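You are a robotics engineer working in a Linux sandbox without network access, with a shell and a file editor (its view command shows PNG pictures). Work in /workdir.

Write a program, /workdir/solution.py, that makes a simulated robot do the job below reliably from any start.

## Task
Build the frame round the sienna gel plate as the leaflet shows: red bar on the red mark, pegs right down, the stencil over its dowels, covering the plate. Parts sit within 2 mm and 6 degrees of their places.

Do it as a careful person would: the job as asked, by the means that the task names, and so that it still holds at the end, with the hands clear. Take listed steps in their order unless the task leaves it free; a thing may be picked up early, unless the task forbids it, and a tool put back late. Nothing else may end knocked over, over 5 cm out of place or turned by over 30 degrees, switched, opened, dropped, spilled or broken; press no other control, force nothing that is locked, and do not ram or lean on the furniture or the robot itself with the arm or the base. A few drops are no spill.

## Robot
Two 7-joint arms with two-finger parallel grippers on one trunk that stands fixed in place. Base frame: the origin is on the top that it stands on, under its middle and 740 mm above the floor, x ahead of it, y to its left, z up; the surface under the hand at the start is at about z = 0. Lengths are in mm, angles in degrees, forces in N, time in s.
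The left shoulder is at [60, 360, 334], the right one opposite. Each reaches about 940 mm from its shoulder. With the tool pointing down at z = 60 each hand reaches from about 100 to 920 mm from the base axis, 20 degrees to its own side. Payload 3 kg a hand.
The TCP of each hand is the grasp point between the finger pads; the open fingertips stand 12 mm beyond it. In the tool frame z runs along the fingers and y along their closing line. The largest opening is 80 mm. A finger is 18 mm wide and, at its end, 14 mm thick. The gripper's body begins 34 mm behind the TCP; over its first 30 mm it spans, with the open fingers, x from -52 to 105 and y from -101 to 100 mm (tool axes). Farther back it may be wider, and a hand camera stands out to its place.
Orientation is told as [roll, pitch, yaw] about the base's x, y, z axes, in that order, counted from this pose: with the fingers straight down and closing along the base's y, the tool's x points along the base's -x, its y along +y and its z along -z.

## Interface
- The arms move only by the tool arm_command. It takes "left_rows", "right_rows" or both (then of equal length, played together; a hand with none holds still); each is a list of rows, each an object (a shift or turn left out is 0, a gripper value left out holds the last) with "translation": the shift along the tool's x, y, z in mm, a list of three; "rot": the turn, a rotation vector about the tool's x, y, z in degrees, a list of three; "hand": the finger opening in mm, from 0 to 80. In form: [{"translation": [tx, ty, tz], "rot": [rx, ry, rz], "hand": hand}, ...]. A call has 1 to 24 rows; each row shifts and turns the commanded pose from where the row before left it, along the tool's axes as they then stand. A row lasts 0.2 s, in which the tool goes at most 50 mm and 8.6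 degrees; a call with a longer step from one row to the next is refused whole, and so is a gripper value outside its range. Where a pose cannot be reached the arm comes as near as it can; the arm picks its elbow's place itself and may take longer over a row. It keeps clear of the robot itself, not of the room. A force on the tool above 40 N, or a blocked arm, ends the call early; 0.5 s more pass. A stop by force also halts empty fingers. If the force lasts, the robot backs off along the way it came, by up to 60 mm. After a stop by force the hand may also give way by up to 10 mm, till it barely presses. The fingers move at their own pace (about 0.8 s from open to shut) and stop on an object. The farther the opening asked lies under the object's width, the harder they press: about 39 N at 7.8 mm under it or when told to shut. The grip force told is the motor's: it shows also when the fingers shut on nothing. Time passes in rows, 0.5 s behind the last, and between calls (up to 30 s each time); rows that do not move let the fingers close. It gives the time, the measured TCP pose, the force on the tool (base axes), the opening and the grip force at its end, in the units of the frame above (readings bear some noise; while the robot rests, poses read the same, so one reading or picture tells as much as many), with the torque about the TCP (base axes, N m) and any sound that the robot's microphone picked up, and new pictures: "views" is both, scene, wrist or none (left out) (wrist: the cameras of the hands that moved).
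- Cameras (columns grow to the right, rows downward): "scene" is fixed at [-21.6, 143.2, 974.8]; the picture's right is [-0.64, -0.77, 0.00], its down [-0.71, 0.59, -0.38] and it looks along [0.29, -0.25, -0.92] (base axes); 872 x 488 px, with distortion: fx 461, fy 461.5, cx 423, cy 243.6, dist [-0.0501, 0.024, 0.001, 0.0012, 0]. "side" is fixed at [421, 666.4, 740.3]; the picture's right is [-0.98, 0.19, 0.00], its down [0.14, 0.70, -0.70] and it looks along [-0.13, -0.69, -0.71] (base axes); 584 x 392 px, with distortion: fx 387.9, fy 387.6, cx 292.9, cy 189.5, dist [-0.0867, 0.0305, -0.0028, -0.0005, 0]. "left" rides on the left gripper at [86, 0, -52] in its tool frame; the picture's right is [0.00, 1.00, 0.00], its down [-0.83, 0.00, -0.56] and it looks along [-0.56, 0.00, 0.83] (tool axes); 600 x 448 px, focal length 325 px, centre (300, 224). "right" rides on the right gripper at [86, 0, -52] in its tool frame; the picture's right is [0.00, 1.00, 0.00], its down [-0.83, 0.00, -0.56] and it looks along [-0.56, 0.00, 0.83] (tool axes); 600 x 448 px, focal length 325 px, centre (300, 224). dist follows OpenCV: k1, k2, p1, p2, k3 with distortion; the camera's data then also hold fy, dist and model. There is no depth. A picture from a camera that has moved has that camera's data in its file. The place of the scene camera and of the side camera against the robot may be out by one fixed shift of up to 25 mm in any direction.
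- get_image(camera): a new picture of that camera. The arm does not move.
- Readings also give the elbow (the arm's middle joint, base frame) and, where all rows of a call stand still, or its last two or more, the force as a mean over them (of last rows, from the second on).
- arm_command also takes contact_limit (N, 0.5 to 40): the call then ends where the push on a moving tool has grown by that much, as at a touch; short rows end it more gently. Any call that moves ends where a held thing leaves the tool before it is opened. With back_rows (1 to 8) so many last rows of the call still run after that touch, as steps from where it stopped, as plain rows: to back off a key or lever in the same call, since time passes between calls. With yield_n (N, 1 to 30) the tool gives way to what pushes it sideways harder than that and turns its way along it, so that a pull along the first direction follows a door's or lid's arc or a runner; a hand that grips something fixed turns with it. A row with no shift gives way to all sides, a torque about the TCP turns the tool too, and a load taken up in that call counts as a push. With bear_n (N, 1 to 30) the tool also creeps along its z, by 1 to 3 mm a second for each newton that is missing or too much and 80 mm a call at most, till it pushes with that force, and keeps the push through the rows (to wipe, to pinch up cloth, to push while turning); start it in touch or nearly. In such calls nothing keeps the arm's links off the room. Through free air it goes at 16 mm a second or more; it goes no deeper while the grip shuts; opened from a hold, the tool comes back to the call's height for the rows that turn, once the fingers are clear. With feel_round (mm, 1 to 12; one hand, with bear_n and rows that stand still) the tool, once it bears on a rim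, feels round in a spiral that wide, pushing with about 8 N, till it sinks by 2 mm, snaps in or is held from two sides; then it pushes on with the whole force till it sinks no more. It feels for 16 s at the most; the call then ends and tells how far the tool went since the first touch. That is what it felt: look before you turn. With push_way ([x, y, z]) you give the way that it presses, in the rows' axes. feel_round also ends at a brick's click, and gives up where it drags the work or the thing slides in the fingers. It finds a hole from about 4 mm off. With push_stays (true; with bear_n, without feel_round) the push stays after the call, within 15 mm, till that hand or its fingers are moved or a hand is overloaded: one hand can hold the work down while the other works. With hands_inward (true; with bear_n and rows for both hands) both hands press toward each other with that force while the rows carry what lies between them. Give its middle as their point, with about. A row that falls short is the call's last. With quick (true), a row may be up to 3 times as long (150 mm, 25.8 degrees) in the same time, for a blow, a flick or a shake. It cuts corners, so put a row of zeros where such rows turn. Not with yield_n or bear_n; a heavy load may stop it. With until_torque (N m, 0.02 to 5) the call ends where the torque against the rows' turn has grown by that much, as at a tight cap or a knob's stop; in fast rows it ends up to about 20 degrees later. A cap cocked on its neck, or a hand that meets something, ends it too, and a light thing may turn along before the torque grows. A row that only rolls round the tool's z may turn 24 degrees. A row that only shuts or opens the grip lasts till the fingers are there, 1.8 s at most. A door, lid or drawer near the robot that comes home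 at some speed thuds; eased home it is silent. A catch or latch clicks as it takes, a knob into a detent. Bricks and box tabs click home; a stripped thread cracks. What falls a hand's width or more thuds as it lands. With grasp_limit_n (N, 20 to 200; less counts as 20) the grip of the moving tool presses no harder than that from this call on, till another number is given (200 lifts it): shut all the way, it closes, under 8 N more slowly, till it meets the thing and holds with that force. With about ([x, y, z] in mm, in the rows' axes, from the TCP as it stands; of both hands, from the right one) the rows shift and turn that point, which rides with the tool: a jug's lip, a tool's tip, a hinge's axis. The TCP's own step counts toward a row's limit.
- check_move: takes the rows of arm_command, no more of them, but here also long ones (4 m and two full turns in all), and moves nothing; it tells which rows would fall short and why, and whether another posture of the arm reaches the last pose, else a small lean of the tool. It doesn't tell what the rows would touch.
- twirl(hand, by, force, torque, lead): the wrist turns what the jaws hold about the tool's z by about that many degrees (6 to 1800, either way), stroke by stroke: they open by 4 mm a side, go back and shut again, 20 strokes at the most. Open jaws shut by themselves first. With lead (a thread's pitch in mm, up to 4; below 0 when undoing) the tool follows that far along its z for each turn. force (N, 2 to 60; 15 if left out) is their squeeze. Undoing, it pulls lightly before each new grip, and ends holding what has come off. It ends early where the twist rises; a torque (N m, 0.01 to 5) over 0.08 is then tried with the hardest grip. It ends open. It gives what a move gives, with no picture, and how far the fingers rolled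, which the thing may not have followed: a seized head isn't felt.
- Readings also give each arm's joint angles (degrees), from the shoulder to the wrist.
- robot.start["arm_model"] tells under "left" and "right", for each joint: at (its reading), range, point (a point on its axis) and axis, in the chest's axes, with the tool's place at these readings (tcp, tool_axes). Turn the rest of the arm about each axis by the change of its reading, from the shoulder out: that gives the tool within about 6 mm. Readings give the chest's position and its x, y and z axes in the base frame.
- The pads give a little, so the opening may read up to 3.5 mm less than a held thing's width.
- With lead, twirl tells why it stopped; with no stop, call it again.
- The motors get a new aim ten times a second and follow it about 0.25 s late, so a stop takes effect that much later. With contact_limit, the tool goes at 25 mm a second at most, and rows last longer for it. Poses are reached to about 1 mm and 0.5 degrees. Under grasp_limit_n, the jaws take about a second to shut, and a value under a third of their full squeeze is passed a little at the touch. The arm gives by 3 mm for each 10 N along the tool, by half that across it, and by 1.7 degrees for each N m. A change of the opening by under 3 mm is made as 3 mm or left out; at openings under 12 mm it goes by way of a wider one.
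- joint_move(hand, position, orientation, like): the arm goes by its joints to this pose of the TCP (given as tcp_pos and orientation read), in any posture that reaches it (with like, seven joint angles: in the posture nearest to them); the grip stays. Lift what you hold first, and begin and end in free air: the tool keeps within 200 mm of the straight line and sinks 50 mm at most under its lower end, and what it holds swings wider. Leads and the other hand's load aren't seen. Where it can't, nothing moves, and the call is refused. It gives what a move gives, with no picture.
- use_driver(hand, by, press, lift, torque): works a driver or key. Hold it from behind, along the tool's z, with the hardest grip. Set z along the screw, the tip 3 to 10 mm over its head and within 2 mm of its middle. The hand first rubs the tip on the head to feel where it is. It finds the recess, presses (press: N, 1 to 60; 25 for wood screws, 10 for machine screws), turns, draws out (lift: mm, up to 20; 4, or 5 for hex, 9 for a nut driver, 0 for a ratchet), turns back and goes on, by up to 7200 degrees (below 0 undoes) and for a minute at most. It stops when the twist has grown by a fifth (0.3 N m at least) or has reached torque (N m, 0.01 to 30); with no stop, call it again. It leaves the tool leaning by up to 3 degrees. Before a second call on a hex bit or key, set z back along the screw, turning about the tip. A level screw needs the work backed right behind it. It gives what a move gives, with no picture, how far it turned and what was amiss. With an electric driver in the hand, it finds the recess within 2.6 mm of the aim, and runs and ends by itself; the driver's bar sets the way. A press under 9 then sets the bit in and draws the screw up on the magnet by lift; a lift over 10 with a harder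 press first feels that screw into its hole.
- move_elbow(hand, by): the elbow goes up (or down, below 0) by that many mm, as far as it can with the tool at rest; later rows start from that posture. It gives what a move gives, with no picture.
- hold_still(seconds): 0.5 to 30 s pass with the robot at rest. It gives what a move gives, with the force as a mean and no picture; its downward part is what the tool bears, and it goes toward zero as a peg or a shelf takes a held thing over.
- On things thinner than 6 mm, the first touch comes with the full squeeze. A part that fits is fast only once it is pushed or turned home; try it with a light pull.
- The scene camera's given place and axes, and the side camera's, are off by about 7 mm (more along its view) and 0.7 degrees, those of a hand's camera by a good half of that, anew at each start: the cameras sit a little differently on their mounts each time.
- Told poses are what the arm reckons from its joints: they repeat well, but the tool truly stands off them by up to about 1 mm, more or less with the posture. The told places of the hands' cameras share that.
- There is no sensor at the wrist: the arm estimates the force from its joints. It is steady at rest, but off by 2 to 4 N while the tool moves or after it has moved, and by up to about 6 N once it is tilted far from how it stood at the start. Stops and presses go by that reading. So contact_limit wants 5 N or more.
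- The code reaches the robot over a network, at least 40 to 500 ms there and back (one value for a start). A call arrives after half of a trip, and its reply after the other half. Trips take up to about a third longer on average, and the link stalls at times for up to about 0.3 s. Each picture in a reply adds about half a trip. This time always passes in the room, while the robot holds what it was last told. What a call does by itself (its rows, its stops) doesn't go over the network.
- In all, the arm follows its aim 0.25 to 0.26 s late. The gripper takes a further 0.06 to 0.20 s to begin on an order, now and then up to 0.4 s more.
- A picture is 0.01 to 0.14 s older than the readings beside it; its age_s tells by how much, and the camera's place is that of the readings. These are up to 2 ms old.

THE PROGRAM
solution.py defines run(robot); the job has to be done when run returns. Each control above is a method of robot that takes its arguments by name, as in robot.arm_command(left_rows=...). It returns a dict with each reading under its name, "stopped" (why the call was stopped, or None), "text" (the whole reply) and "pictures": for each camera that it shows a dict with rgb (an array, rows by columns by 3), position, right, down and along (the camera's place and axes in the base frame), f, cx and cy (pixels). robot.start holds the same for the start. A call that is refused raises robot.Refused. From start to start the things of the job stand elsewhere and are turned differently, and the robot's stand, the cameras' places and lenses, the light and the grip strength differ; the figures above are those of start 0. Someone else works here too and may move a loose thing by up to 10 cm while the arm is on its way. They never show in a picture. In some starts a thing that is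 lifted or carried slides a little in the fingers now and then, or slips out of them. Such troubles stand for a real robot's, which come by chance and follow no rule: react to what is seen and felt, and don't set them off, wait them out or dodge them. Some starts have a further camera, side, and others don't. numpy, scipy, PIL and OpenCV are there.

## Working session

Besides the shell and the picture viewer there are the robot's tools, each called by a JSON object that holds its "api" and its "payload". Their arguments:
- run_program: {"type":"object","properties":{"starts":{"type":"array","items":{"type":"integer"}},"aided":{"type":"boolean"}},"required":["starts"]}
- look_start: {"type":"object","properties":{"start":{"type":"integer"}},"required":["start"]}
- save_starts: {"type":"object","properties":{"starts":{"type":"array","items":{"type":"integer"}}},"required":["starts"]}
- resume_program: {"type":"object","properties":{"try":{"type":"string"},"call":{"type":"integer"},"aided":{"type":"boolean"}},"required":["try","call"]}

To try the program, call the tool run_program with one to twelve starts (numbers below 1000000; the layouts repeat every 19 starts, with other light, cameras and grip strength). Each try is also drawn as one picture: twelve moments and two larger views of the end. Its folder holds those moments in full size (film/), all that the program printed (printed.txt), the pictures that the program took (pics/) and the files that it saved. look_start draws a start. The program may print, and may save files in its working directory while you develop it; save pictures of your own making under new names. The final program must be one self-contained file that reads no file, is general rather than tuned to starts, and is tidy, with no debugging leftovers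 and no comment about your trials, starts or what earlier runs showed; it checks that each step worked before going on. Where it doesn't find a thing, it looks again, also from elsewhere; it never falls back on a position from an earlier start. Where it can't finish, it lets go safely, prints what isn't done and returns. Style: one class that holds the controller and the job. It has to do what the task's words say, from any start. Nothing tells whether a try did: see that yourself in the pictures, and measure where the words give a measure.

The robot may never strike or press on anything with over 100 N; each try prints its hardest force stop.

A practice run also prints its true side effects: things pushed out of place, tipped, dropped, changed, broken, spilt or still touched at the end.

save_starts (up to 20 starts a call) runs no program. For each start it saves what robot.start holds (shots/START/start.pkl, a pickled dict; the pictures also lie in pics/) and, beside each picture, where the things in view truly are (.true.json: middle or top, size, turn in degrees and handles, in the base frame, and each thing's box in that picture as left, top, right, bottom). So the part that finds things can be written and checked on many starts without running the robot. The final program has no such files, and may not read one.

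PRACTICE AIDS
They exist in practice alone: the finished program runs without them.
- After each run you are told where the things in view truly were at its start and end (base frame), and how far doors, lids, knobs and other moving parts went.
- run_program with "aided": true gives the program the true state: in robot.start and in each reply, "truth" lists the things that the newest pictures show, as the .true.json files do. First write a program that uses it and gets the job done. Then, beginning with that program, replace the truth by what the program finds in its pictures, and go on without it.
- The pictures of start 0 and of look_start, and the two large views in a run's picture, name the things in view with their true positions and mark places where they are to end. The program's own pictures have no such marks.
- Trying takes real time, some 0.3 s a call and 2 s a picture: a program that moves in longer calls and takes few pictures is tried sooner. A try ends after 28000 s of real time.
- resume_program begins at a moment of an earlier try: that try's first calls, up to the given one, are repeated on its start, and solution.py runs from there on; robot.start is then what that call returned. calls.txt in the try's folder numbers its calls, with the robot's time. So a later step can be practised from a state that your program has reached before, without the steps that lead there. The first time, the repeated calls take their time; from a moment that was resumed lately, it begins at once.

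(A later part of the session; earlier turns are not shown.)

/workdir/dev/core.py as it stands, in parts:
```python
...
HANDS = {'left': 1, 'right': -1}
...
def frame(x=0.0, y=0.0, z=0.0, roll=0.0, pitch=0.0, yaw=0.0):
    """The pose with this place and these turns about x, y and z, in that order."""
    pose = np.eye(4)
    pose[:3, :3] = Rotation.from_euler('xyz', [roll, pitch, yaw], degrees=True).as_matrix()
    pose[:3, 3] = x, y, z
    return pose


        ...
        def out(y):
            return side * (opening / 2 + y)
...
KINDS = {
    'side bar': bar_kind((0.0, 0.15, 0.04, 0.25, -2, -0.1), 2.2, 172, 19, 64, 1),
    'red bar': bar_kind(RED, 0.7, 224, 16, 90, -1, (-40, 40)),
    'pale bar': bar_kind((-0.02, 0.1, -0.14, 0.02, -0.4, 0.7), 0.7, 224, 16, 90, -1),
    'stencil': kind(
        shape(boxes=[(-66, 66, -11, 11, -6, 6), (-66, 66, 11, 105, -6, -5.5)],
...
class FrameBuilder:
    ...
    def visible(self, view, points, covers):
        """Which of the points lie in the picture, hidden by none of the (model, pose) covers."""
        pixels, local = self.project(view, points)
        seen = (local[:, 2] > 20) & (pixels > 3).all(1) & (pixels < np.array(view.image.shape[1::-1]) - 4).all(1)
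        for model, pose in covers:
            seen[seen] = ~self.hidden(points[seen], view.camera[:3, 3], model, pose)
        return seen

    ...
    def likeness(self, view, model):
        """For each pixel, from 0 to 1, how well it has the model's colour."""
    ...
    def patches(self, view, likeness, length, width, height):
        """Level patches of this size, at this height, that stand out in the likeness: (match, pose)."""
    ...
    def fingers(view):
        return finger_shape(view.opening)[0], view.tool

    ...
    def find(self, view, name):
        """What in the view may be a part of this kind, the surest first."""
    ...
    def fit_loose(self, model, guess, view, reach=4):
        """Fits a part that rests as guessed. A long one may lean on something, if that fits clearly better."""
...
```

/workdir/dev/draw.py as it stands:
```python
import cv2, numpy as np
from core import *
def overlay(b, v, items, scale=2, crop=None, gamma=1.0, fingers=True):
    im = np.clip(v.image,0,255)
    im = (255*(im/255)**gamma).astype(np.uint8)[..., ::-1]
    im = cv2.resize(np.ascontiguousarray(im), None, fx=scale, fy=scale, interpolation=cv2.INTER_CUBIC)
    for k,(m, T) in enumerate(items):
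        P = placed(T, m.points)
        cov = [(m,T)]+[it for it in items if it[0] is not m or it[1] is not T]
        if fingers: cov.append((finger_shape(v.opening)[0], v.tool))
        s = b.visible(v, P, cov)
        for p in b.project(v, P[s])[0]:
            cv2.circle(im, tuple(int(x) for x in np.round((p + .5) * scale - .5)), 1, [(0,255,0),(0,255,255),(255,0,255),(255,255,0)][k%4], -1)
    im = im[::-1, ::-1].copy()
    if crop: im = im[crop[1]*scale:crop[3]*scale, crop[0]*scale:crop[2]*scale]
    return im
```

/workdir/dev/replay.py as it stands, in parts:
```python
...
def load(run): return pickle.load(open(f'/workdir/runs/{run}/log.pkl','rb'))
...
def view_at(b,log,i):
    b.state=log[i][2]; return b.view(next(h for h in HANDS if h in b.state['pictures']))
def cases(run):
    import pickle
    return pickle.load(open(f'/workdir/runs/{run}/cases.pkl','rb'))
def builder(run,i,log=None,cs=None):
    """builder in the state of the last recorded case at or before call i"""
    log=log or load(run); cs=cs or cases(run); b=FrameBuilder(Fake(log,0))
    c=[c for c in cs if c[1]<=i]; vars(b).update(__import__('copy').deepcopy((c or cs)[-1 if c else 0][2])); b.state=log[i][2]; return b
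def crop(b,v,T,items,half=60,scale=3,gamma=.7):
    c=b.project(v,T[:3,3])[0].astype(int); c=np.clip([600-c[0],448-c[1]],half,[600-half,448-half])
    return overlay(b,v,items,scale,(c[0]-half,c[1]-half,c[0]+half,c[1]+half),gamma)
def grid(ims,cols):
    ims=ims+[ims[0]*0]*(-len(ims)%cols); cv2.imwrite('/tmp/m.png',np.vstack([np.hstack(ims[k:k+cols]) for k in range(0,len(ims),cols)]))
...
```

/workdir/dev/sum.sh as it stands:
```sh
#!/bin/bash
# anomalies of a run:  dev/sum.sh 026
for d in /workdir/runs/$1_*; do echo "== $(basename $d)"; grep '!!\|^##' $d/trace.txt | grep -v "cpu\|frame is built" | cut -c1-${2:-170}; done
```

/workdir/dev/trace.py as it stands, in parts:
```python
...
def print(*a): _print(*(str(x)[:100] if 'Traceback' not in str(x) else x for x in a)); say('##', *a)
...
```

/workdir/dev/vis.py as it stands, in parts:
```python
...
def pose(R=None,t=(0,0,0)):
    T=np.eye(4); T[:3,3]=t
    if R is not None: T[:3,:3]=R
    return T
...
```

```bash
cd /workdir; dev/sum.sh 029 200 | grep -v "none !!\|no hand can" ; echo; grep -n "stencil\|sten0" runs/029_start11/trace.txt | cut -c1-200 | sed -n '1p;8,40p'
```

```text
== 029_start11
## [stop] 76 stopped in row 4 (left hand): the held thing left the tool; the commanded pose is now the measured one
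## Fitting a red bar: stopped in row 4 (left hand): the held thing left the tool; the commanded pose is now the measured one
## [stop] 96 stopped in row 8 (left hand): the held thing left the tool; the commanded pose is now the measured one
## Fitting a red bar: stopped in row 8 (left hand): the held thing left the tool; the commanded pose is now the measured one
 110  260s look_again: red bar (382.2 -168.3 30.3|z 0.06 0.04 1.00|x35) q0.84 ERR[0.2 0.7 0.3] t4/8 !!
 113  267s look_again: red bar (382.2 -168.6 29.7|z 0.06 0.05 1.00|x35) q0.68 ERR[0.2 0.4 -0.3] t4/8 !!
 168  380s fit_load: peg held (0.6 -0.4 21.4|z -0.00 -0.00 -1.00|x75) w14.4 ERR[0.5 2.1 0.6] t0/6 !!
 177  392s push_down: short 23.1 off [0.6 -0.0 23.1] !!
## [stop] 178 stopped in row 3 (left hand): it sank and bears again, or is held from two sides; the commanded pose is now th
## [stop] 484 stopped in row 3 (right hand): the held thing left the tool; the commanded pose is now the measured one
## Fitting a stencil: stopped in row 3 (right hand): the held thing left the tool; the commanded pose is now the measured one
## [stop] 620 stopped in row 13 (right hand): the force on the tool changed by as much as was asked; the commanded pose now 
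## Fitting a stencil: no stencil is found
## Not done: stencil.
== 029_start2
 126  313s fit_load: peg held (0.8 -0.5 20.8|z -0.00 0.00 -1.00|x75) w14.2 ERR[0.9 1.7 0.6] t0/2 !!
 133  324s push_down: short 23.8 off [0.1 -0.6 23.9] !!
## [stop] 134 stopped in row 3 (left hand): it sank and bears again, or is held from two sides; the commanded pose is now th
 166  392s fit_load: peg held (1.8 -0.2 19.7|z -0.00 0.00 -1.00|x60) w14.7 ERR[1.2 2.1 0.6] t0/1 !!
== 029_start4
 127  290s fit_load: peg held (0.7 0.1 20.0|z -0.00 -0.00 -1.00|x75) w14.3 ERR[-0.1 1.9 0.5] t0/1 !!
 163  352s fit_load: peg held (0.5 0.4 20.6|z 0.00 -0.00 -1.00|x60) w14.8 ERR[1.7 1.3 -0.1] t0/1 !!
 236  482s fit_load: peg held (1.0 -0.2 20.3|z 0.00 0.00 -1.00|x60) w14.8 ERR[1.5 2.4 0.8] t1/1 !!
## [stop] 272 stopped in row 19 (right hand): the held thing left the tool; the commanded pose is now the measured one
## Fitting a dowel: stopped in row 19 (right hand): the held thing left the tool; the commanded pose is now the measured one
## [stop] 364 stopped in row 17 (right hand): the arm was blocked; the commanded pose is now the measured one
## Fitting a dowel: stopped in row 17 (right hand): the arm was blocked; the commanded pose is now the measured one
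## [stop] 366 stopped in row 3 (right hand): the arm was blocked (forearm on something outside); the commanded pose is now t
## Setting down: stopped in row 3 (right hand): the arm was blocked (forearm on something outside); the commanded pose is now the measured one
## [stop] 369 stopped in row 14 (right hand): the force on the tool changed by as much as was asked; the commanded pose now 
## [stop] 374 stopped in row 18 (right hand): the arm was blocked; the commanded pose is now the measured one
## [stop] 375 stopped (right hand): the arm was blocked; the commanded pose is now the measured one
 411  836s fit_load: dowel held (-10.1 0.4 7.2|z -1.00 0.02 -0.00|x-125) w10.9 ERR[0.8 2.6 -1.4] t1/3 !!
elbow y -559 j4 172 joint_moves 4 !!
== 029_start6
  55  133s fit_load: side bar held (0.5 -0.0 16.9|z 0.01 -0.00 -1.00|x-0) w18.9 ERR[0.8 -0.8 -1.8] t0/0 !!
 102  242s fit_load: pale bar held (-0.2 0.1 15.8|z -0.00 0.00 -1.00|x0) w18.9 ERR[0.1 1.6 -0.2] t0/0 !!
 193  415s look_again: peg (246.3 -264.6 29.4|z 0.00 0.00 1.00|x-0) q0.63 ERR[1.3 2.4 -0.6] t0/0 !!
 198  425s fit_load: peg held (0.3 0.3 19.6|z -0.00 0.00 -1.00|x75) w14.5 ERR[0.7 2.9 0.6] t0/1 !!
 204  434s push_down: short 24.4 off [0.1 0.8 25.3] !!
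## [stop] 205 stopped in row 3 (left hand): it sank and bears again, or is held from two sides; the commanded pose is now th
## [stop] 224 stopped in row 13 (left hand): the held thing left the tool; the commanded pose is now the measured one
## Fitting a peg: stopped in row 13 (left hand): the held thing left the tool; the commanded pose is now the measured one
 245  524s fit_load: peg held (0.9 0.3 20.2|z 0.00 0.00 -1.00|x75) w14.7 ERR[0.9 2.1 -0.5] t0/1 !!
 305  634s measure: dowel err mean [-0.6 0.4 1.6] max 1.8 base [319.9 7.2 23.0] ERR[0.6 -0.0 -1.4] t2/2 !!
elbow y -407 j4 170 joint_moves 1 !!
== 029_start8
  78  180s fit_load: red bar held (-0.2 0.1 12.7|z -0.00 -0.00 -1.00|x0) w19.3 ERR[1.6 0.7 0.4] t1/1 !!
 162  347s fit_load: peg held (0.5 0.1 20.1|z -0.00 0.00 -1.00|x60) w14.6 ERR[1.7 1.2 0.9] t0/0 !!
 204  419s push_down: short 22.7 off [-0.6 0.6 24.8] !!
## [stop] 205 stopped in row 3 (left hand): it sank and bears again, or is held from two sides; the commanded pose is now th
 226  461s look_again: peg (247.3 -315.5 30.4|z 0.00 0.00 1.00|x0) q0.59 ERR[2.3 1.5 0.4] t0/0 !!
 231  470s fit_load: peg held (0.3 0.2 20.0|z -0.00 -0.00 -1.00|x60) w14.6 ERR[2.7 1.7 0.4] t0/1 !!
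elbow y -414 j4 168 joint_moves 0 !!
== 029_start9
elbow y -414 j4 169 joint_moves 0 !!

5:  20   50s note_parts: side0.75(386,183,21) side0.52(402,-166,21) red 0.77(384,-286,20) pale0.63(384,-226,20) sten0.86(358,293,19) peg0.69(244,-316,30) peg0.58(244,-266,30) peg0.58(245,-166,30) peg0
98: 390  764s plan: stencil (345.2 249.2 18.5|z -0.00 -0.00 1.00|x-81) -> none !!
99:## Fitting a stencil: no hand can take the stencil
101: 397  776s note_parts: sten0.62(346,249,19)
102: 397  776s plan: stencil (346.0 249.4 18.9|z -0.00 0.00 1.00|x-81) -> none !!
103: 400  782s plan: stencil (346.0 249.4 18.9|z -0.00 0.00 1.00|x-81) -> right cost 0.1 open 40 grip (346.0 249.5 28.4|z 0.00 -0.00 -1.00|x-81) put (345.2 249.2 28.0|z 0.00 -0.00 -1.00|x-81)
104: 402  788s look_again: stencil (344.8 249.4 19.3|z -0.00 -0.00 1.00|x-81) q0.88 ERR[-0.8 -0.0 0.4] t0/0
105: 405  795s look_again: stencil (344.9 249.2 19.6|z 0.00 0.00 1.00|x-81) q0.79 ERR[-0.7 -0.2 0.5] t0/0
107: 412  808s plan: stencil (345.2 249.2 18.5|z -0.00 0.00 1.00|x-81) -> none !!
108:## Fitting a stencil: no hand can take the stencil
110: 419  822s note_parts: sten0.48(346,250,19)
111: 419  822s plan: stencil (346.3 250.3 18.7|z -0.01 -0.00 1.00|x-81) -> none !!
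112: 422  827s plan: stencil (346.3 250.3 18.7|z -0.01 -0.00 1.00|x-81) -> right cost 0.8 open 40 grip (348.6 235.5 28.2|z 0.01 0.00 -1.00|x-81) put (369.5 234.4 28.0|z 0.00 0.00 -1.00|x-81)
113: 424  834s look_again: stencil (345.0 250.4 19.2|z -0.00 -0.00 1.00|x-81) q0.86 ERR[-0.5 -0.2 0.2] t0/0
114: 427  841s look_again: stencil (345.2 250.2 19.4|z 0.00 0.00 1.00|x-81) q0.77 ERR[-0.4 -0.5 0.3] t0/0
116: 434  854s plan: stencil (367.2 249.2 18.5|z -0.00 -0.00 1.00|x-81) -> none !!
117:## Fitting a stencil: no hand can take the stencil
119: 441  868s note_parts: sten0.66(369,250,19)
120: 441  868s plan: stencil (368.8 250.3 18.9|z -0.00 -0.00 1.00|x-81) -> none !!
121: 444  873s plan: stencil (368.8 250.3 18.9|z -0.00 -0.00 1.00|x-81) -> right cost 0.2 open 40 grip (368.8 250.3 28.4|z 0.00 0.00 -1.00|x-81) put (345.2 249.2 28.0|z 0.00 0.00 -1.00|x-81)
122: 446  880s look_again: stencil (367.5 250.3 19.4|z 0.00 -0.00 1.00|x-81) q0.89 ERR[-1.1 0.6 0.3] t0/0
123: 449  887s look_again: stencil (367.6 249.8 19.7|z 0.00 0.00 1.00|x-81) q0.80 ERR[-1.0 0.1 0.6] t0/0
125: 456  899s plan: stencil (345.2 249.2 18.5|z -0.00 -0.00 1.00|x-81) -> none !!
126:## Fitting a stencil: no hand can take the stencil
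128: 473  930s note_parts: sten0.38(346,250,19)
129: 473  930s plan: stencil (346.0 249.7 18.7|z -0.01 -0.00 1.00|x-81) -> none !!
130: 476  934s plan: stencil (346.0 249.7 18.7|z -0.01 -0.00 1.00|x-81) -> right cost 0.9 open 40 grip (343.4 264.5 28.2|z 0.01 0.00 -1.00|x-81) put (320.8 264.0 28.0|z 0.00 0.00 -1.00|x-81)
131: 478  941s look_again: stencil (344.5 249.6 19.3|z 0.00 -0.00 1.00|x-81) q0.88 ERR[-1.1 0.3 0.3] t0/0
132: 481  948s look_again: stencil (344.8 249.5 19.5|z 0.00 0.00 1.00|x-81) q0.86 ERR[-0.9 0.2 0.4] t0/0
135:## Fitting a stencil: stopped in row 3 (right hand): the held thing left the tool; the commanded pose is now the measured one
137: 492  970s note_parts: sten0.37(345,250,19)
138: 492  970s plan: stencil (345.5 250.0 18.9|z -0.00 -0.00 1.00|x-81) -> none !!
139: 495  976s plan: stencil (345.5 250.0 18.9|z -0.00 -0.00 1.00|x-81) -> right cost 1.1 open 40 grip (345.4 250.0 28.4|z 0.00 0.00 -1.00|x-81) put (345.2 249.2 28.0|z 0.00 0.00 -1.00|x-81)
140: 497  982s look_again: stencil (343.9 249.8 19.1|z 0.00 -0.00 1.00|x-81) q0.88 ERR[-0.7 -0.5 0.1] t0/0
```

View /workdir/runs/029_start11/film.png

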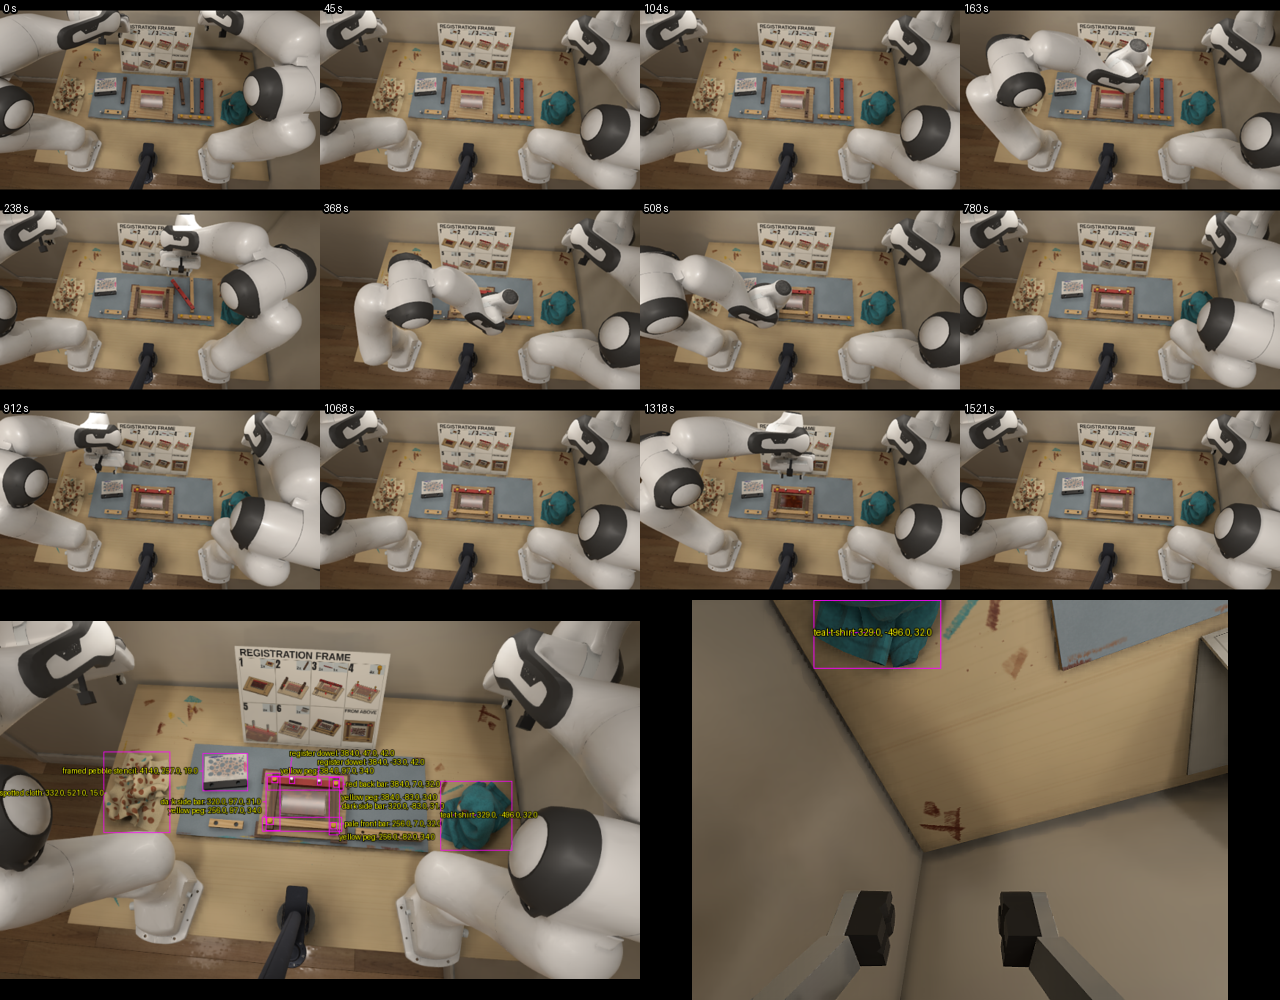

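```bash
cd /workdir && awk '($1>=262 && $1<=450) || /^##/' runs/029_start4/trace.txt | cut -c1-200; cat > /tmp/a.py <<'E'
import sys; sys.path.insert(0,'dev')
from replay import *
log=load('029_start4')
for i in range(356,380):
    n,k,r=log[i]
    if 'right_tcp_pos' not in r: continue
    print(i,n[:5],len(k.get('right_rows',[])),r['right_tcp_pos'],r['right_orientation'],[round(x) for x in r['right_joint angles']],[round(x) for x in r['right_elbow']],r['right_grip_width'])
E
python /tmp/a.py
```

```text
 264  532s plan: dowel (170.0 146.4 18.0|z 0.00 -0.00 1.00|x0) -> right cost 0.1 open 30 grip (170.0 146.4 31.5|z 0.00 0.00 -1.00|x-75) put (383.5 -32.8 55.6|z 0.00 -0.00 -1.00|x-75)
 266  540s look_again: dowel (169.9 146.6 18.0|z -0.00 -0.00 1.00|x0) q0.66 ERR[-0.1 -0.4 -0.0] t0/0
 269  545s look_again: dowel (170.1 146.8 17.8|z -0.00 -0.00 1.00|x0) q0.80 ERR[0.1 -0.2 -0.2] t0/0
 270  547s grasp: right w11.2 f23 held (0.1 0.0 13.7|z 0.00 0.00 -1.00|x-75)
 271  548s way_round: [444.5 157.2] [444.4 -32.8]
## [stop] 272 stopped in row 19 (right hand): the held thing left the tool; the commanded pose is now the measured one
## Fitting a dowel: stopped in row 19 (right hand): the held thing left the tool; the commanded pose is now the measured one
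 274  556s recover: done
 275  556s plan: dowel (258.0 300.7 30.0|z 0.00 -0.00 1.00|x-0) -> right cost 0.2 open 30 grip (258.0 300.7 43.5|z 0.00 0.00 -1.00|x-75) put (383.5 -32.8 55.6|z 0.00 -0.00 -1.00|x-75)
 277  562s look_again: dowel (258.0 300.8 30.0|z 0.00 -0.00 1.00|x-0) q0.59 ERR[0.0 -0.2 0.0] t0/0
 280  567s look_again: dowel (257.7 301.1 29.9|z 0.00 0.00 1.00|x0) q0.78 ERR[-0.3 0.1 -0.1] t0/0
 281  569s grasp: right w11.2 f23 held (-0.2 0.0 14.0|z 0.01 0.00 -1.00|x-75)
 282  570s way_round: [444.5 157.1] [444.5 -32.9]
 286  580s fit_load: dowel held (-0.0 -0.0 13.9|z 0.00 -0.01 -1.00|x-75) w11.2 ERR[0.5 0.1 0.1] t0/0
 303  605s push_down: short -1.5 off [0.1 0.1 -1.5]
 308  616s measure: dowel err mean [-0.5 -0.3 -0.0] max 0.5 base [319.3 7.6 24.0] ERR[-0.1 0.4 -0.1] t0/0
 313  627s note_parts: sten0.83(417,348,19)
 318  636s note_parts: sten0.83(417,348,19)
 323  644s note_parts: sten0.83(417,348,19)
 326  650s note_parts: sten0.83(417,348,19)
 329  654s note_parts: sten0.83(417,348,19)
 334  665s note_parts: sten0.83(417,348,19)
 339  674s note_parts: sten0.83(417,348,19)
 344  681s note_parts: sten0.83(417,348,19)
 349  691s note_parts: sten0.83(417,348,19)
 352  696s note_parts: sten0.83(417,348,19) dowe0.36(467,119,18)
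 355  701s plan: dowel (467.0 119.5 18.0|z 0.97 0.22 0.00|x13) -> right cost 0.7 open 30 grip (456.2 117.0 25.8|z 0.00 0.00 -1.00|x-167) put (402.7 -7.3 179.0|z -0.34 0.94 -0.00|x-70)
 357  707s look_again: dowel (466.9 119.1 18.0|z 0.97 0.22 0.00|x13) q0.69 ERR[-0.1 0.1 -0.0] t90/90
 360  713s look_again: dowel (467.0 118.8 17.9|z 0.98 0.22 0.00|x13) q0.82 ERR[0.0 -0.2 -0.1] t90/90
 361  715s grasp: right w10.9 f23 held (-11.3 0.0 7.8|z -1.00 -0.00 -0.00|x-145)
 363  719s way_round: [447.0 -7.3]
## [stop] 364 stopped in row 17 (right hand): the arm was blocked; the commanded pose is now the measured one
## Fitting a dowel: stopped in row 17 (right hand): the arm was blocked; the commanded pose is now the measured one
 365  726s way_round: [444.1 -150.2]
## [stop] 366 stopped in row 3 (right hand): the arm was blocked (forearm on something outside); the commanded pose is now t
## Setting down: stopped in row 3 (right hand): the arm was blocked (forearm on something outside); the commanded pose is now the measured one
## [stop] 369 stopped in row 14 (right hand): the force on the tool changed by as much as was asked; the commanded pose now 
 373  748s recover: done
## [stop] 374 stopped in row 18 (right hand): the arm was blocked; the commanded pose is now the measured one
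## [stop] 375 stopped (right hand): the arm was blocked; the commanded pose is now the measured one
 381  768s note_parts: sten0.83(417,348,19) dowe0.26(443,32,18)
 381  768s plan: dowel (443.0 31.7 18.0|z 0.04 1.00 0.00|x88) -> none !!
 381  768s plan: dowel (443.0 31.7 18.0|z -0.04 -1.00 -0.00|x88) -> none !!
 384  773s plan: dowel (443.0 31.7 18.0|z -0.04 -1.00 -0.00|x88) -> right cost 2.5 open 54 grip (443.0 31.7 25.8|z 0.00 0.00 -1.00|x-2) put (323.3 183.6 25.8|z -0.00 -0.00 -1.00|x-2)
 387  783s look_again: dowel (443.6 31.6 18.0|z -0.02 -1.00 -0.00|x89) q0.54 ERR[0.6 -0.4 -0.0] t90/90
 390  789s look_again: dowel (443.3 31.5 18.0|z 0.02 -1.00 -0.00|x91) q0.79 ERR[0.3 -0.5 0.0] t90/90
 391  791s grasp: right w35.4 f23 held (0.2 0.0 8.0|z 0.04 1.00 -0.01|x51)
 392  792s way_round: [444.2 157.6]
 401  812s plan: dowel (323.3 183.6 18.0|z -0.04 -1.00 -0.00|x88) -> left cost 2.9 open 30 grip (323.7 194.6 25.8|z 0.00 0.00 -1.00|x88) put (402.7 7.3 179.0|z -0.34 -0.94 0.00|x-110)
 403  819s look_again: dowel (322.9 184.7 18.0|z -0.05 -1.00 0.00|x-93) q0.58 ERR[-0.1 0.7 -0.0] t90/90
 406  825s look_again: dowel (323.2 184.8 17.8|z -0.04 -1.00 0.00|x-95) q0.70 ERR[0.2 0.8 -0.2] t90/90
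 407  826s grasp: left w10.9 f23 held (-10.8 0.0 7.1|z -1.00 0.01 -0.00|x-137)
 409  830s way_round: [446.7 164.3] [446.8 7.3]
 411  836s fit_load: dowel held (-10.1 0.4 7.2|z -1.00 0.02 -0.00|x-125) w10.9 ERR[0.8 2.6 -1.4] t1/3 !!
 413  842s fit: stand_up dowel q0.64 [-1.3 -1.9 -0.1 0.4 -0.1 -0.0]
 416  847s grasp: right w11.2 f23 held (1.0 0.0 16.0|z 0.00 -0.01 -1.00|x0)
 421  857s way_round: [444.2 48.7]
 424  863s fit_load: dowel held (0.9 -0.1 14.8|z 0.02 -0.00 -1.00|x-90) w11.2 ERR[0.3 0.2 -0.9] t1/2
 442  890s push_down: short -1.2 off [-0.2 0.0 -1.2]
 447  900s measure: dowel err mean [-0.2 -1.0 0.9] max 1.5 base [319.3 7.9 23.9] ERR[0.1 -0.1 0.8] t2/2
 450  907s plan: stencil (417.5 347.9 18.9|z -0.00 0.00 1.00|x-165) -> left cost 1.3 open 40 grip (417.5 347.9 28.4|z 0.00 -0.00 -1.00|x-165) put (383.3 7.9 56.2|z 0.00 -0.00 -1.00|x90)
## The frame is built.
## cpu 37 s
356 arm_c 19 [453.5, 118.1, 121.7] [0.1, 0.1, 13.1] [27, 31, 24, 111, -19, 41, 50] [247, -226, 566] 49.9
357 arm_c 4 [456.4, 116.8, 90.4] [0.3, 0.1, 13.1] [27, 35, 24, 111, -22, 38, 51] [261, -220, 550] 49.9
358 arm_c 3 [456.0, 116.3, 56.1] [0.0, -0.3, 13.1] [29, 39, 22, 110, -24, 35, 53] [271, -209, 532] 29.9
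359 arm_c 7 [456.1, 116.3, 31.7] [-0.3, -0.1, 12.7] [30, 42, 20, 109, -25, 34, 54] [278, -201, 518] 29.9
360 arm_c 6 [455.9, 116.8, 25.7] [0.1, 0.1, 12.8] [30, 43, 20, 109, -25, 33, 54] [281, -200, 514] 29.9
361 arm_c 1 [455.9, 116.9, 25.7] [0.1, 0.1, 12.8] [30, 43, 20, 109, -25, 33, 54] [281, -199, 514] 10.9
362 arm_c 5 [456.4, 116.9, 46.0] [0.1, 0.1, 12.8] [29, 40, 21, 110, -24, 35, 53] [275, -206, 526] 10.9
363 arm_c 7 [456.4, 116.6, 175.6] [0.1, 0.1, 12.8] [25, 26, 27, 111, -15, 47, 47] [229, -240, 587] 10.9
364 arm_c 20 [440.3, 10.3, 180.3] [-2.0, -67.9, 89.8] [-46, 72, 62, 139, -81, -10, -17] [331, -533, 394] 10.9
365 arm_c 5 [440.2, 10.6, 205.4] [-2.0, -67.9, 89.8] [-49, 73, 66, 140, -80, -6, -17] [322, -545, 395] 10.9
366 arm_c 14 [439.4, 4.2, 202.4] [-3.6, -68.4, 91.9] [-51, 76, 67, 141, -79, -4, -21] [316, -559, 376] 10.9
367 arm_c 24 [440.8, 2.6, 155.7] [-3.8, -68.3, 91.9] [-47, 77, 60, 138, -82, -8, -23] [328, -545, 362] 10.9
368 arm_c 24 [441.8, 2.7, 110.1] [-3.8, -68.3, 91.9] [-44, 81, 54, 134, -83, -11, -26] [336, -535, 336] 10.9
369 arm_c 24 [443.3, 1.6, 87.9] [-3.3, -67.9, 91.4] [-44, 84, 53, 134, -79, -10, -32] [336, -535, 320] 10.9
370 arm_c 1 [443.2, 2.1, 88.2] [-3.6, -68.3, 91.8] [-45, 85, 53, 134, -79, -9, -33] [332, -539, 312] 18.7
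371 arm_c 5 [442.5, 1.9, 118.2] [-3.5, -68.4, 91.7] [-46, 81, 56, 136, -78, -10, -31] [333, -540, 339] 18.7
372 arm_c 1 [442.5, 2.0, 118.1] [-3.6, -68.4, 91.7] [-46, 81, 56, 136, -78, -10, -31] [332, -540, 338] 26.8
373 arm_c 5 [442.4, 2.3, 147.7] [-3.5, -68.4, 91.7] [-47, 78, 59, 139, -77, -9, -29] [328, -545, 358] 26.8
374 arm_c 19 [474.3, -397.9, 300.2] [-0.3, -11.9, -1.7] [-133, 41, 129, 151, -42, 52, 27] [-9, -527, 606] 26.8
375 joint 0 [475.1, -397.9, 299.4] [-0.3, -11.8, -1.7] [-133, 41, 128, 151, -42, 52, 27] [-7, -527, 607] 26.8
377 arm_c 7 [479.2, -480.5, 330.3] [0.1, 0.0, -19.9] [-134, 36, 124, 138, -31, 68, 29] [8, -513, 618] 26.8
378 arm_c 1 [480.6, -479.4, 329.9] [0.0, 0.0, -20.1] [-133, 35, 124, 137, -31, 68, 29] [10, -512, 619] 26.8
379 joint 0 [479.5, -479.9, 330.2] [0.0, -0.1, -20.0] [-7, -19, -9, 139, -3, 60, 7] [31, -369, 659] 26.8
```

```bash
cd /workdir && cat > /tmp/a.py <<'E'
import sys,glob; sys.path.insert(0,'dev')
from replay import *
for d in sorted(glob.glob('runs/02[89]_*')):
    log=load(d[5:]); out=[]
    for i,(n,k,r) in enumerate(log):
        if 'right_elbow' not in r: continue
        for h,s in HANDS.items():
            e=r[h+'_elbow']; j=r[h+'_joint angles']
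            if k.get(h+'_rows') and (e[1]*s>440 or j[3]>166 or e[2]<430): out.append('%d %s %s %s j%s e%s'%(i,h[0],np.round(r[h+'_tcp_pos']).astype(int),np.round(r[h+'_orientation']).astype(int),np.round(j).astype(int),np.round(e).astype(int)))
    print(d,len(out)); print('\n'.join(out[::max(1,len(out)//3)][:4]))
E
python /tmp/a.py
```

```text
runs/028_start12 21
195 l [257  97  91] [   0    0 -105] j[ 19  -2  35 169   5  13 -55] e[ 96 297 652]
202 l [256  96  78] [   0    0 -105] j[ 17   2  34 168 -10  10 -44] e[122 293 648]
209 l [255  97  64] [   1    0 -105] j[ 21   6  26 167 -26   8 -33] e[147 288 641]
runs/028_start18 29
194 l [257  96  90] [   0    0 -105] j[ 31  -2  24 168   4  13 -54] e[ 99 298 652]
203 l [257  97  73] [   0    0 -104] j[ 30   3  21 168  -8  10 -46] e[125 288 646]
212 l [256  97  55] [   0    0 -104] j[ 35   8  14 167 -19   6 -38] e[150 274 636]
421 r [403  -7 179] [141 -90 -32] j[ -39   45   61  138   69   57 -155] e[ 301 -464  529]
runs/028_start2 1
436 r [ 446 -343  290] [ 0  0 27] j[ 34 -30 -31 151 -17  56 -10] e[   5 -448  644]
runs/028_start3 19
195 l [255  96  94] [   0    0 -105] j[ 19  -3  37 168   7  14 -56] e[ 90 298 653]
201 l [256  97  79] [   0    1 -106] j[ 16   1  35 168  -8  11 -46] e[119 293 648]
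207 l [256  97  68] [   0    1 -106] j[ 18   5  30 167 -21   9 -37] e[142 290 642]
218 l [256  97 119] [   0    1 -105] j[ 23 -11  35 169  16  21 -62] e[ 49 313 657]
runs/028_start4 1
388 r [ 443 -343  292] [ 0  0 27] j[ 34 -30 -30 151 -18  57 -10] e[   2 -448  643]
runs/028_start5 0

runs/029_start11 3
382 r [356 293  34] [ 0  0 99] j[ 38  61  36  80 -40  52 -14] e[ 272 -130  429]
383 r [357 293  29] [ 0  0 99] j[ 39  62  36  80 -40  52 -14] e[ 272 -129  426]
384 r [357 293  29] [ 0  0 99] j[ 39  62  36  80 -40  52 -14] e[ 272 -129  426]
runs/029_start2 11
71 l [ 383 -321   63] [  0   0 -22] j[ 52  59  18  70 -19  55  51] e[231  99 430]
74 l [ 383 -321   34] [  0   0 -22] j[ 53  62  17  68 -20  52  52] e[231  93 414]
231 l [ 246 -316   51] [   0    0 -120] j[ 36  65  52  85 -57  58 -18] e[273 128 421]
341 r [364 298  28] [   0    0 -103] j[  39   63   36   77  -41   53 -172] e[ 272 -126  419]
runs/029_start4 33
89 r [ 480 -481  332] [  0   0 -20] j[ 48 -37 -57 137 -33  69  30] e[   8 -521  613]
262 l [480 500 330] [ 0  0 20] j[-126   44  117  135  -40   73   34] e[  7 561 586]
374 r [ 474 -398  300] [  0 -12  -2] j[-133   41  129  151  -42   52   27] e[  -9 -527  606]
runs/029_start6 18
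196 l [255  98  92] [   0    0 -105] j[ 21  -3  34 169   6  14 -56] e[ 92 298 653]
202 l [254  97  78] [   1    0 -105] j[ 19   2  33 169  -7   9 -47] e[120 292 648]
208 l [255  99  54] [   1    0 -105] j[ 27   9  17 166 -32   5 -29] e[161 280 634]
runs/029_start8 18
195 l [256  97  92] [   0    0 -105] j[ 13  -3  43 168   9  14 -58] e[ 90 295 653]
201 l [255  97  78] [  -1    0 -105] j[ 10   2  42 168  -4  11 -50] e[121 293 648]
207 l [257  98  62] [   0    0 -105] j[ 16   7  31 167 -23   9 -36] e[153 290 639]
runs/029_start9 24
195 l [256  98  92] [   0    0 -105] j[ 22  -3  33 169   7  13 -56] e[ 94 298 653]
203 l [256  98  74] [   1    0 -105] j[ 21   3  30 168 -11   9 -44] e[128 291 646]
211 l [256  98  58] [   1    0 -105] j[ 26   8  20 167 -26   6 -33] e[153 282 637]
```

```bash
cd /workdir && cat > /tmp/a.py <<'E'
import sys; sys.path.insert(0,'dev')
from replay import *
def show(run,h,rng):
    log=load(run)
    for i in rng:
        n,k,r=log[i]
        if 'right_tcp_pos' not in r or not (k.get(h+'_rows') or k.get('hand')==h): continue
        print(i,n[:5],len(k.get(h+'_rows',[])),np.round(r[h+'_tcp_pos']).astype(int),np.round(r[h+'_orientation']).astype(int),[round(x) for x in r[h+'_joint angles']],[round(x) for x in r[h+'_elbow']])
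show('029_start4','right',range(83,93)); print(); show('029_start4','left',range(254,266)); print(); show('029_start4','left',range(406,420)); print(); show('028_start2','right',range(430,440))
E
python /tmp/a.py
```

```text
83 arm_c 7 [384 140  48] [ 0  0 90] [80, 37, -23, 115, 26, 33, -51] [133, -117, 539]
84 arm_c 12 [384 128  48] [ 0  0 90] [80, 36, -22, 117, 26, 31, -51] [134, -121, 544]
85 arm_c 7 [382 131  83] [ 0  0 90] [84, 32, -26, 118, 24, 35, -49] [123, -134, 562]
86 arm_c 5 [383 132 118] [ 0  0 90] [84, 28, -28, 119, 21, 38, -48] [119, -152, 579]
87 arm_c 19 [377   8 159] [ 0 34  0] [82, 24, -43, 119, 37, 76, 17] [141, -184, 597]
88 arm_c 4 [378   7 159] [ 0 34  0] [82, 24, -43, 119, 38, 77, 17] [141, -184, 597]
89 arm_c 13 [ 480 -481  332] [  0   0 -20] [48, -37, -57, 137, -33, 69, 30] [8, -521, 613]
90 arm_c 1 [ 480 -479  329] [ -1   0 -20] [48, -36, -57, 137, -33, 68, 31] [10, -518, 615]
91 joint 0 [ 480 -480  330] [  0   0 -20] [-6, -19, -9, 139, -4, 60, 7] [32, -370, 659]

254 arm_c 4 [384 -82  54] [   0    1 -120] [-8, 55, 61, 121, -69, 51, -24] [349, 326, 482]
255 arm_c 2 [384 -82  54] [   0    1 -120] [-8, 55, 61, 121, -69, 51, -24] [349, 326, 482]
256 arm_c 1 [384 -82  54] [   0    1 -120] [-8, 55, 61, 121, -68, 51, -24] [349, 326, 482]
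257 arm_c 5 [384 -81  83] [   0    1 -120] [-10, 52, 64, 122, -65, 53, -25] [341, 334, 499]
258 arm_c 5 [384 -81 117] [   0    0 -120] [-13, 49, 69, 123, -61, 55, -27] [330, 343, 517]
259 arm_c 19 [377   9 159] [ 0 34  0] [-22, 37, 65, 124, -10, 66, 53] [289, 372, 567]
260 arm_c 4 [378   8 159] [ 0 34  0] [-22, 37, 66, 123, -10, 66, 52] [289, 373, 566]
261 arm_c 13 [482 500 330] [ 0  0 20] [-125, 44, 117, 135, -40, 74, 33] [10, 560, 587]
262 arm_c 1 [480 500 330] [ 0  0 20] [-126, 44, 117, 135, -40, 73, 34] [7, 561, 586]
263 joint 0 [480 500 330] [ 0  0 20] [-9, -18, -9, 138, -3, 60, 4] [38, 369, 660]

406 arm_c 6 [324 196  25] [  0   0 -93] [32, 14, 0, 168, -1, -3, -61] [194, 276, 620]
407 arm_c 1 [324 196  25] [  0   0 -93] [32, 14, 0, 168, -1, -3, -60] [194, 276, 620]
408 arm_c 4 [324 195  46] [  0   0 -93] [32, 9, 0, 170, -1, 2, -60] [170, 291, 634]
409 arm_c 7 [323 196 176] [  0   0 -93] [32, -26, 0, 171, 0, 34, -60] [8, 393, 655]
410 arm_c 19 [402   7 179] [-176  -90   66] [46, 26, -25, 136, 97, 99, -159] [227, 238, 587]
411 arm_c 4 [403   8 178] [-172  -90   62] [46, 26, -25, 136, 96, 99, -159] [227, 238, 586]
417 arm_c 1 [403   8 179] [-177  -90   66] [46, 26, -25, 136, 96, 99, -159] [227, 238, 587]
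418 arm_c 5 [428  74 179] [-163  -90   53] [40, 27, -29, 135, 88, 104, -160] [245, 258, 583]
419 arm_c 24 [478 482 324] [-1 -4 14] [-17, -21, 0, 143, 1, 54, -3] [27, 350, 659]

431 arm_c 24 [360 -31 175] [  0   0 134] [76, -2, -29, 148, -2, 34, -85] [113, -310, 652]
432 arm_c 7 [323 106 127] [   0    0 -180] [79, 18, -18, 130, 10, 34, -126] [118, -197, 611]
433 arm_c 4 [325 106 129] [   0    0 -180] [79, 18, -18, 130, 10, 34, -126] [118, -198, 612]
434 arm_c 1 [325 106 129] [  0   0 180] [79, 18, -18, 130, 10, 34, -126] [118, -198, 612]
435 arm_c 5 [325 106 160] [  0   0 180] [79, 14, -19, 130, 7, 37, -124] [114, -217, 623]
436 arm_c 24 [ 446 -343  290] [ 0  0 27] [34, -30, -31, 151, -17, 56, -10] [5, -448, 644]
437 arm_c 7 [ 482 -480  330] [  0   0 -20] [21, -23, -35, 138, -14, 61, 16] [22, -425, 652]
438 arm_c 1 [ 481 -480  330] [  0   0 -20] [21, -23, -34, 139, -15, 61, 16] [21, -425, 652]
```

```bash
cd /workdir && cat > /tmp/a.py <<'E'
import sys; sys.path.insert(0,'dev')
from replay import *
run='029_start4'; log=load(run); cs=cases(run); ims=[]; m=KINDS['dowel']
for i in (313,318,323,326,329,339,344,352,381):
    b=builder(run,i,log,cs); v=view_at(b,log,i); T=frame(467,119,18,pitch=90,yaw=13) if i<360 else frame(443,32,18,pitch=90,yaw=89)
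    if not b.visible(v,T[None,:3,3],[b.fingers(v)]).all(): print(i,'not in view'); continue
    lk=b.likeness(v,m); P=[(round(a,2),np.round(p[:2,3])) for a,p in b.patches(v,lk,33,5,23)]
    f=[p for p in b.find(v,'dowel')]
    print(i,np.round(v.camera[:3,3]),'q',round(b.fit_loose(m,T,v)[1],2),'match',[a for a,p in P if norm(p-T[:2,3])<15],'merit',[round(p.merit,2) for p in f if norm(p.pose[:3,3]-T[:3,3])<12][:1],'best other',[round(p.merit,2) for p in f if norm(p.pose[:3,3]-T[:3,3])>25][:1])
    ims.append(crop(b,v,T,[],half=30,scale=4)); v.image=np.dstack([lk*255]*3); ims.append(crop(b,v,T,[],half=30,scale=4))
grid(ims,6)
E
python /tmp/a.py
```

```text
313 not in view
318 not in view
323 not in view
326 not in view
329 not in view
339 [380. 411. 336.] q 0.7 match [] merit [] best other [np.float64(0.19)]
344 not in view
352 [400. 180. 256.] q 0.6 match [0.76] merit [np.float64(0.36)] best other [np.float64(0.11)]
381 [400.   8. 287.] q 0.45 match [0.75] merit [np.float64(0.26)] best other [np.float64(0.05)]
```

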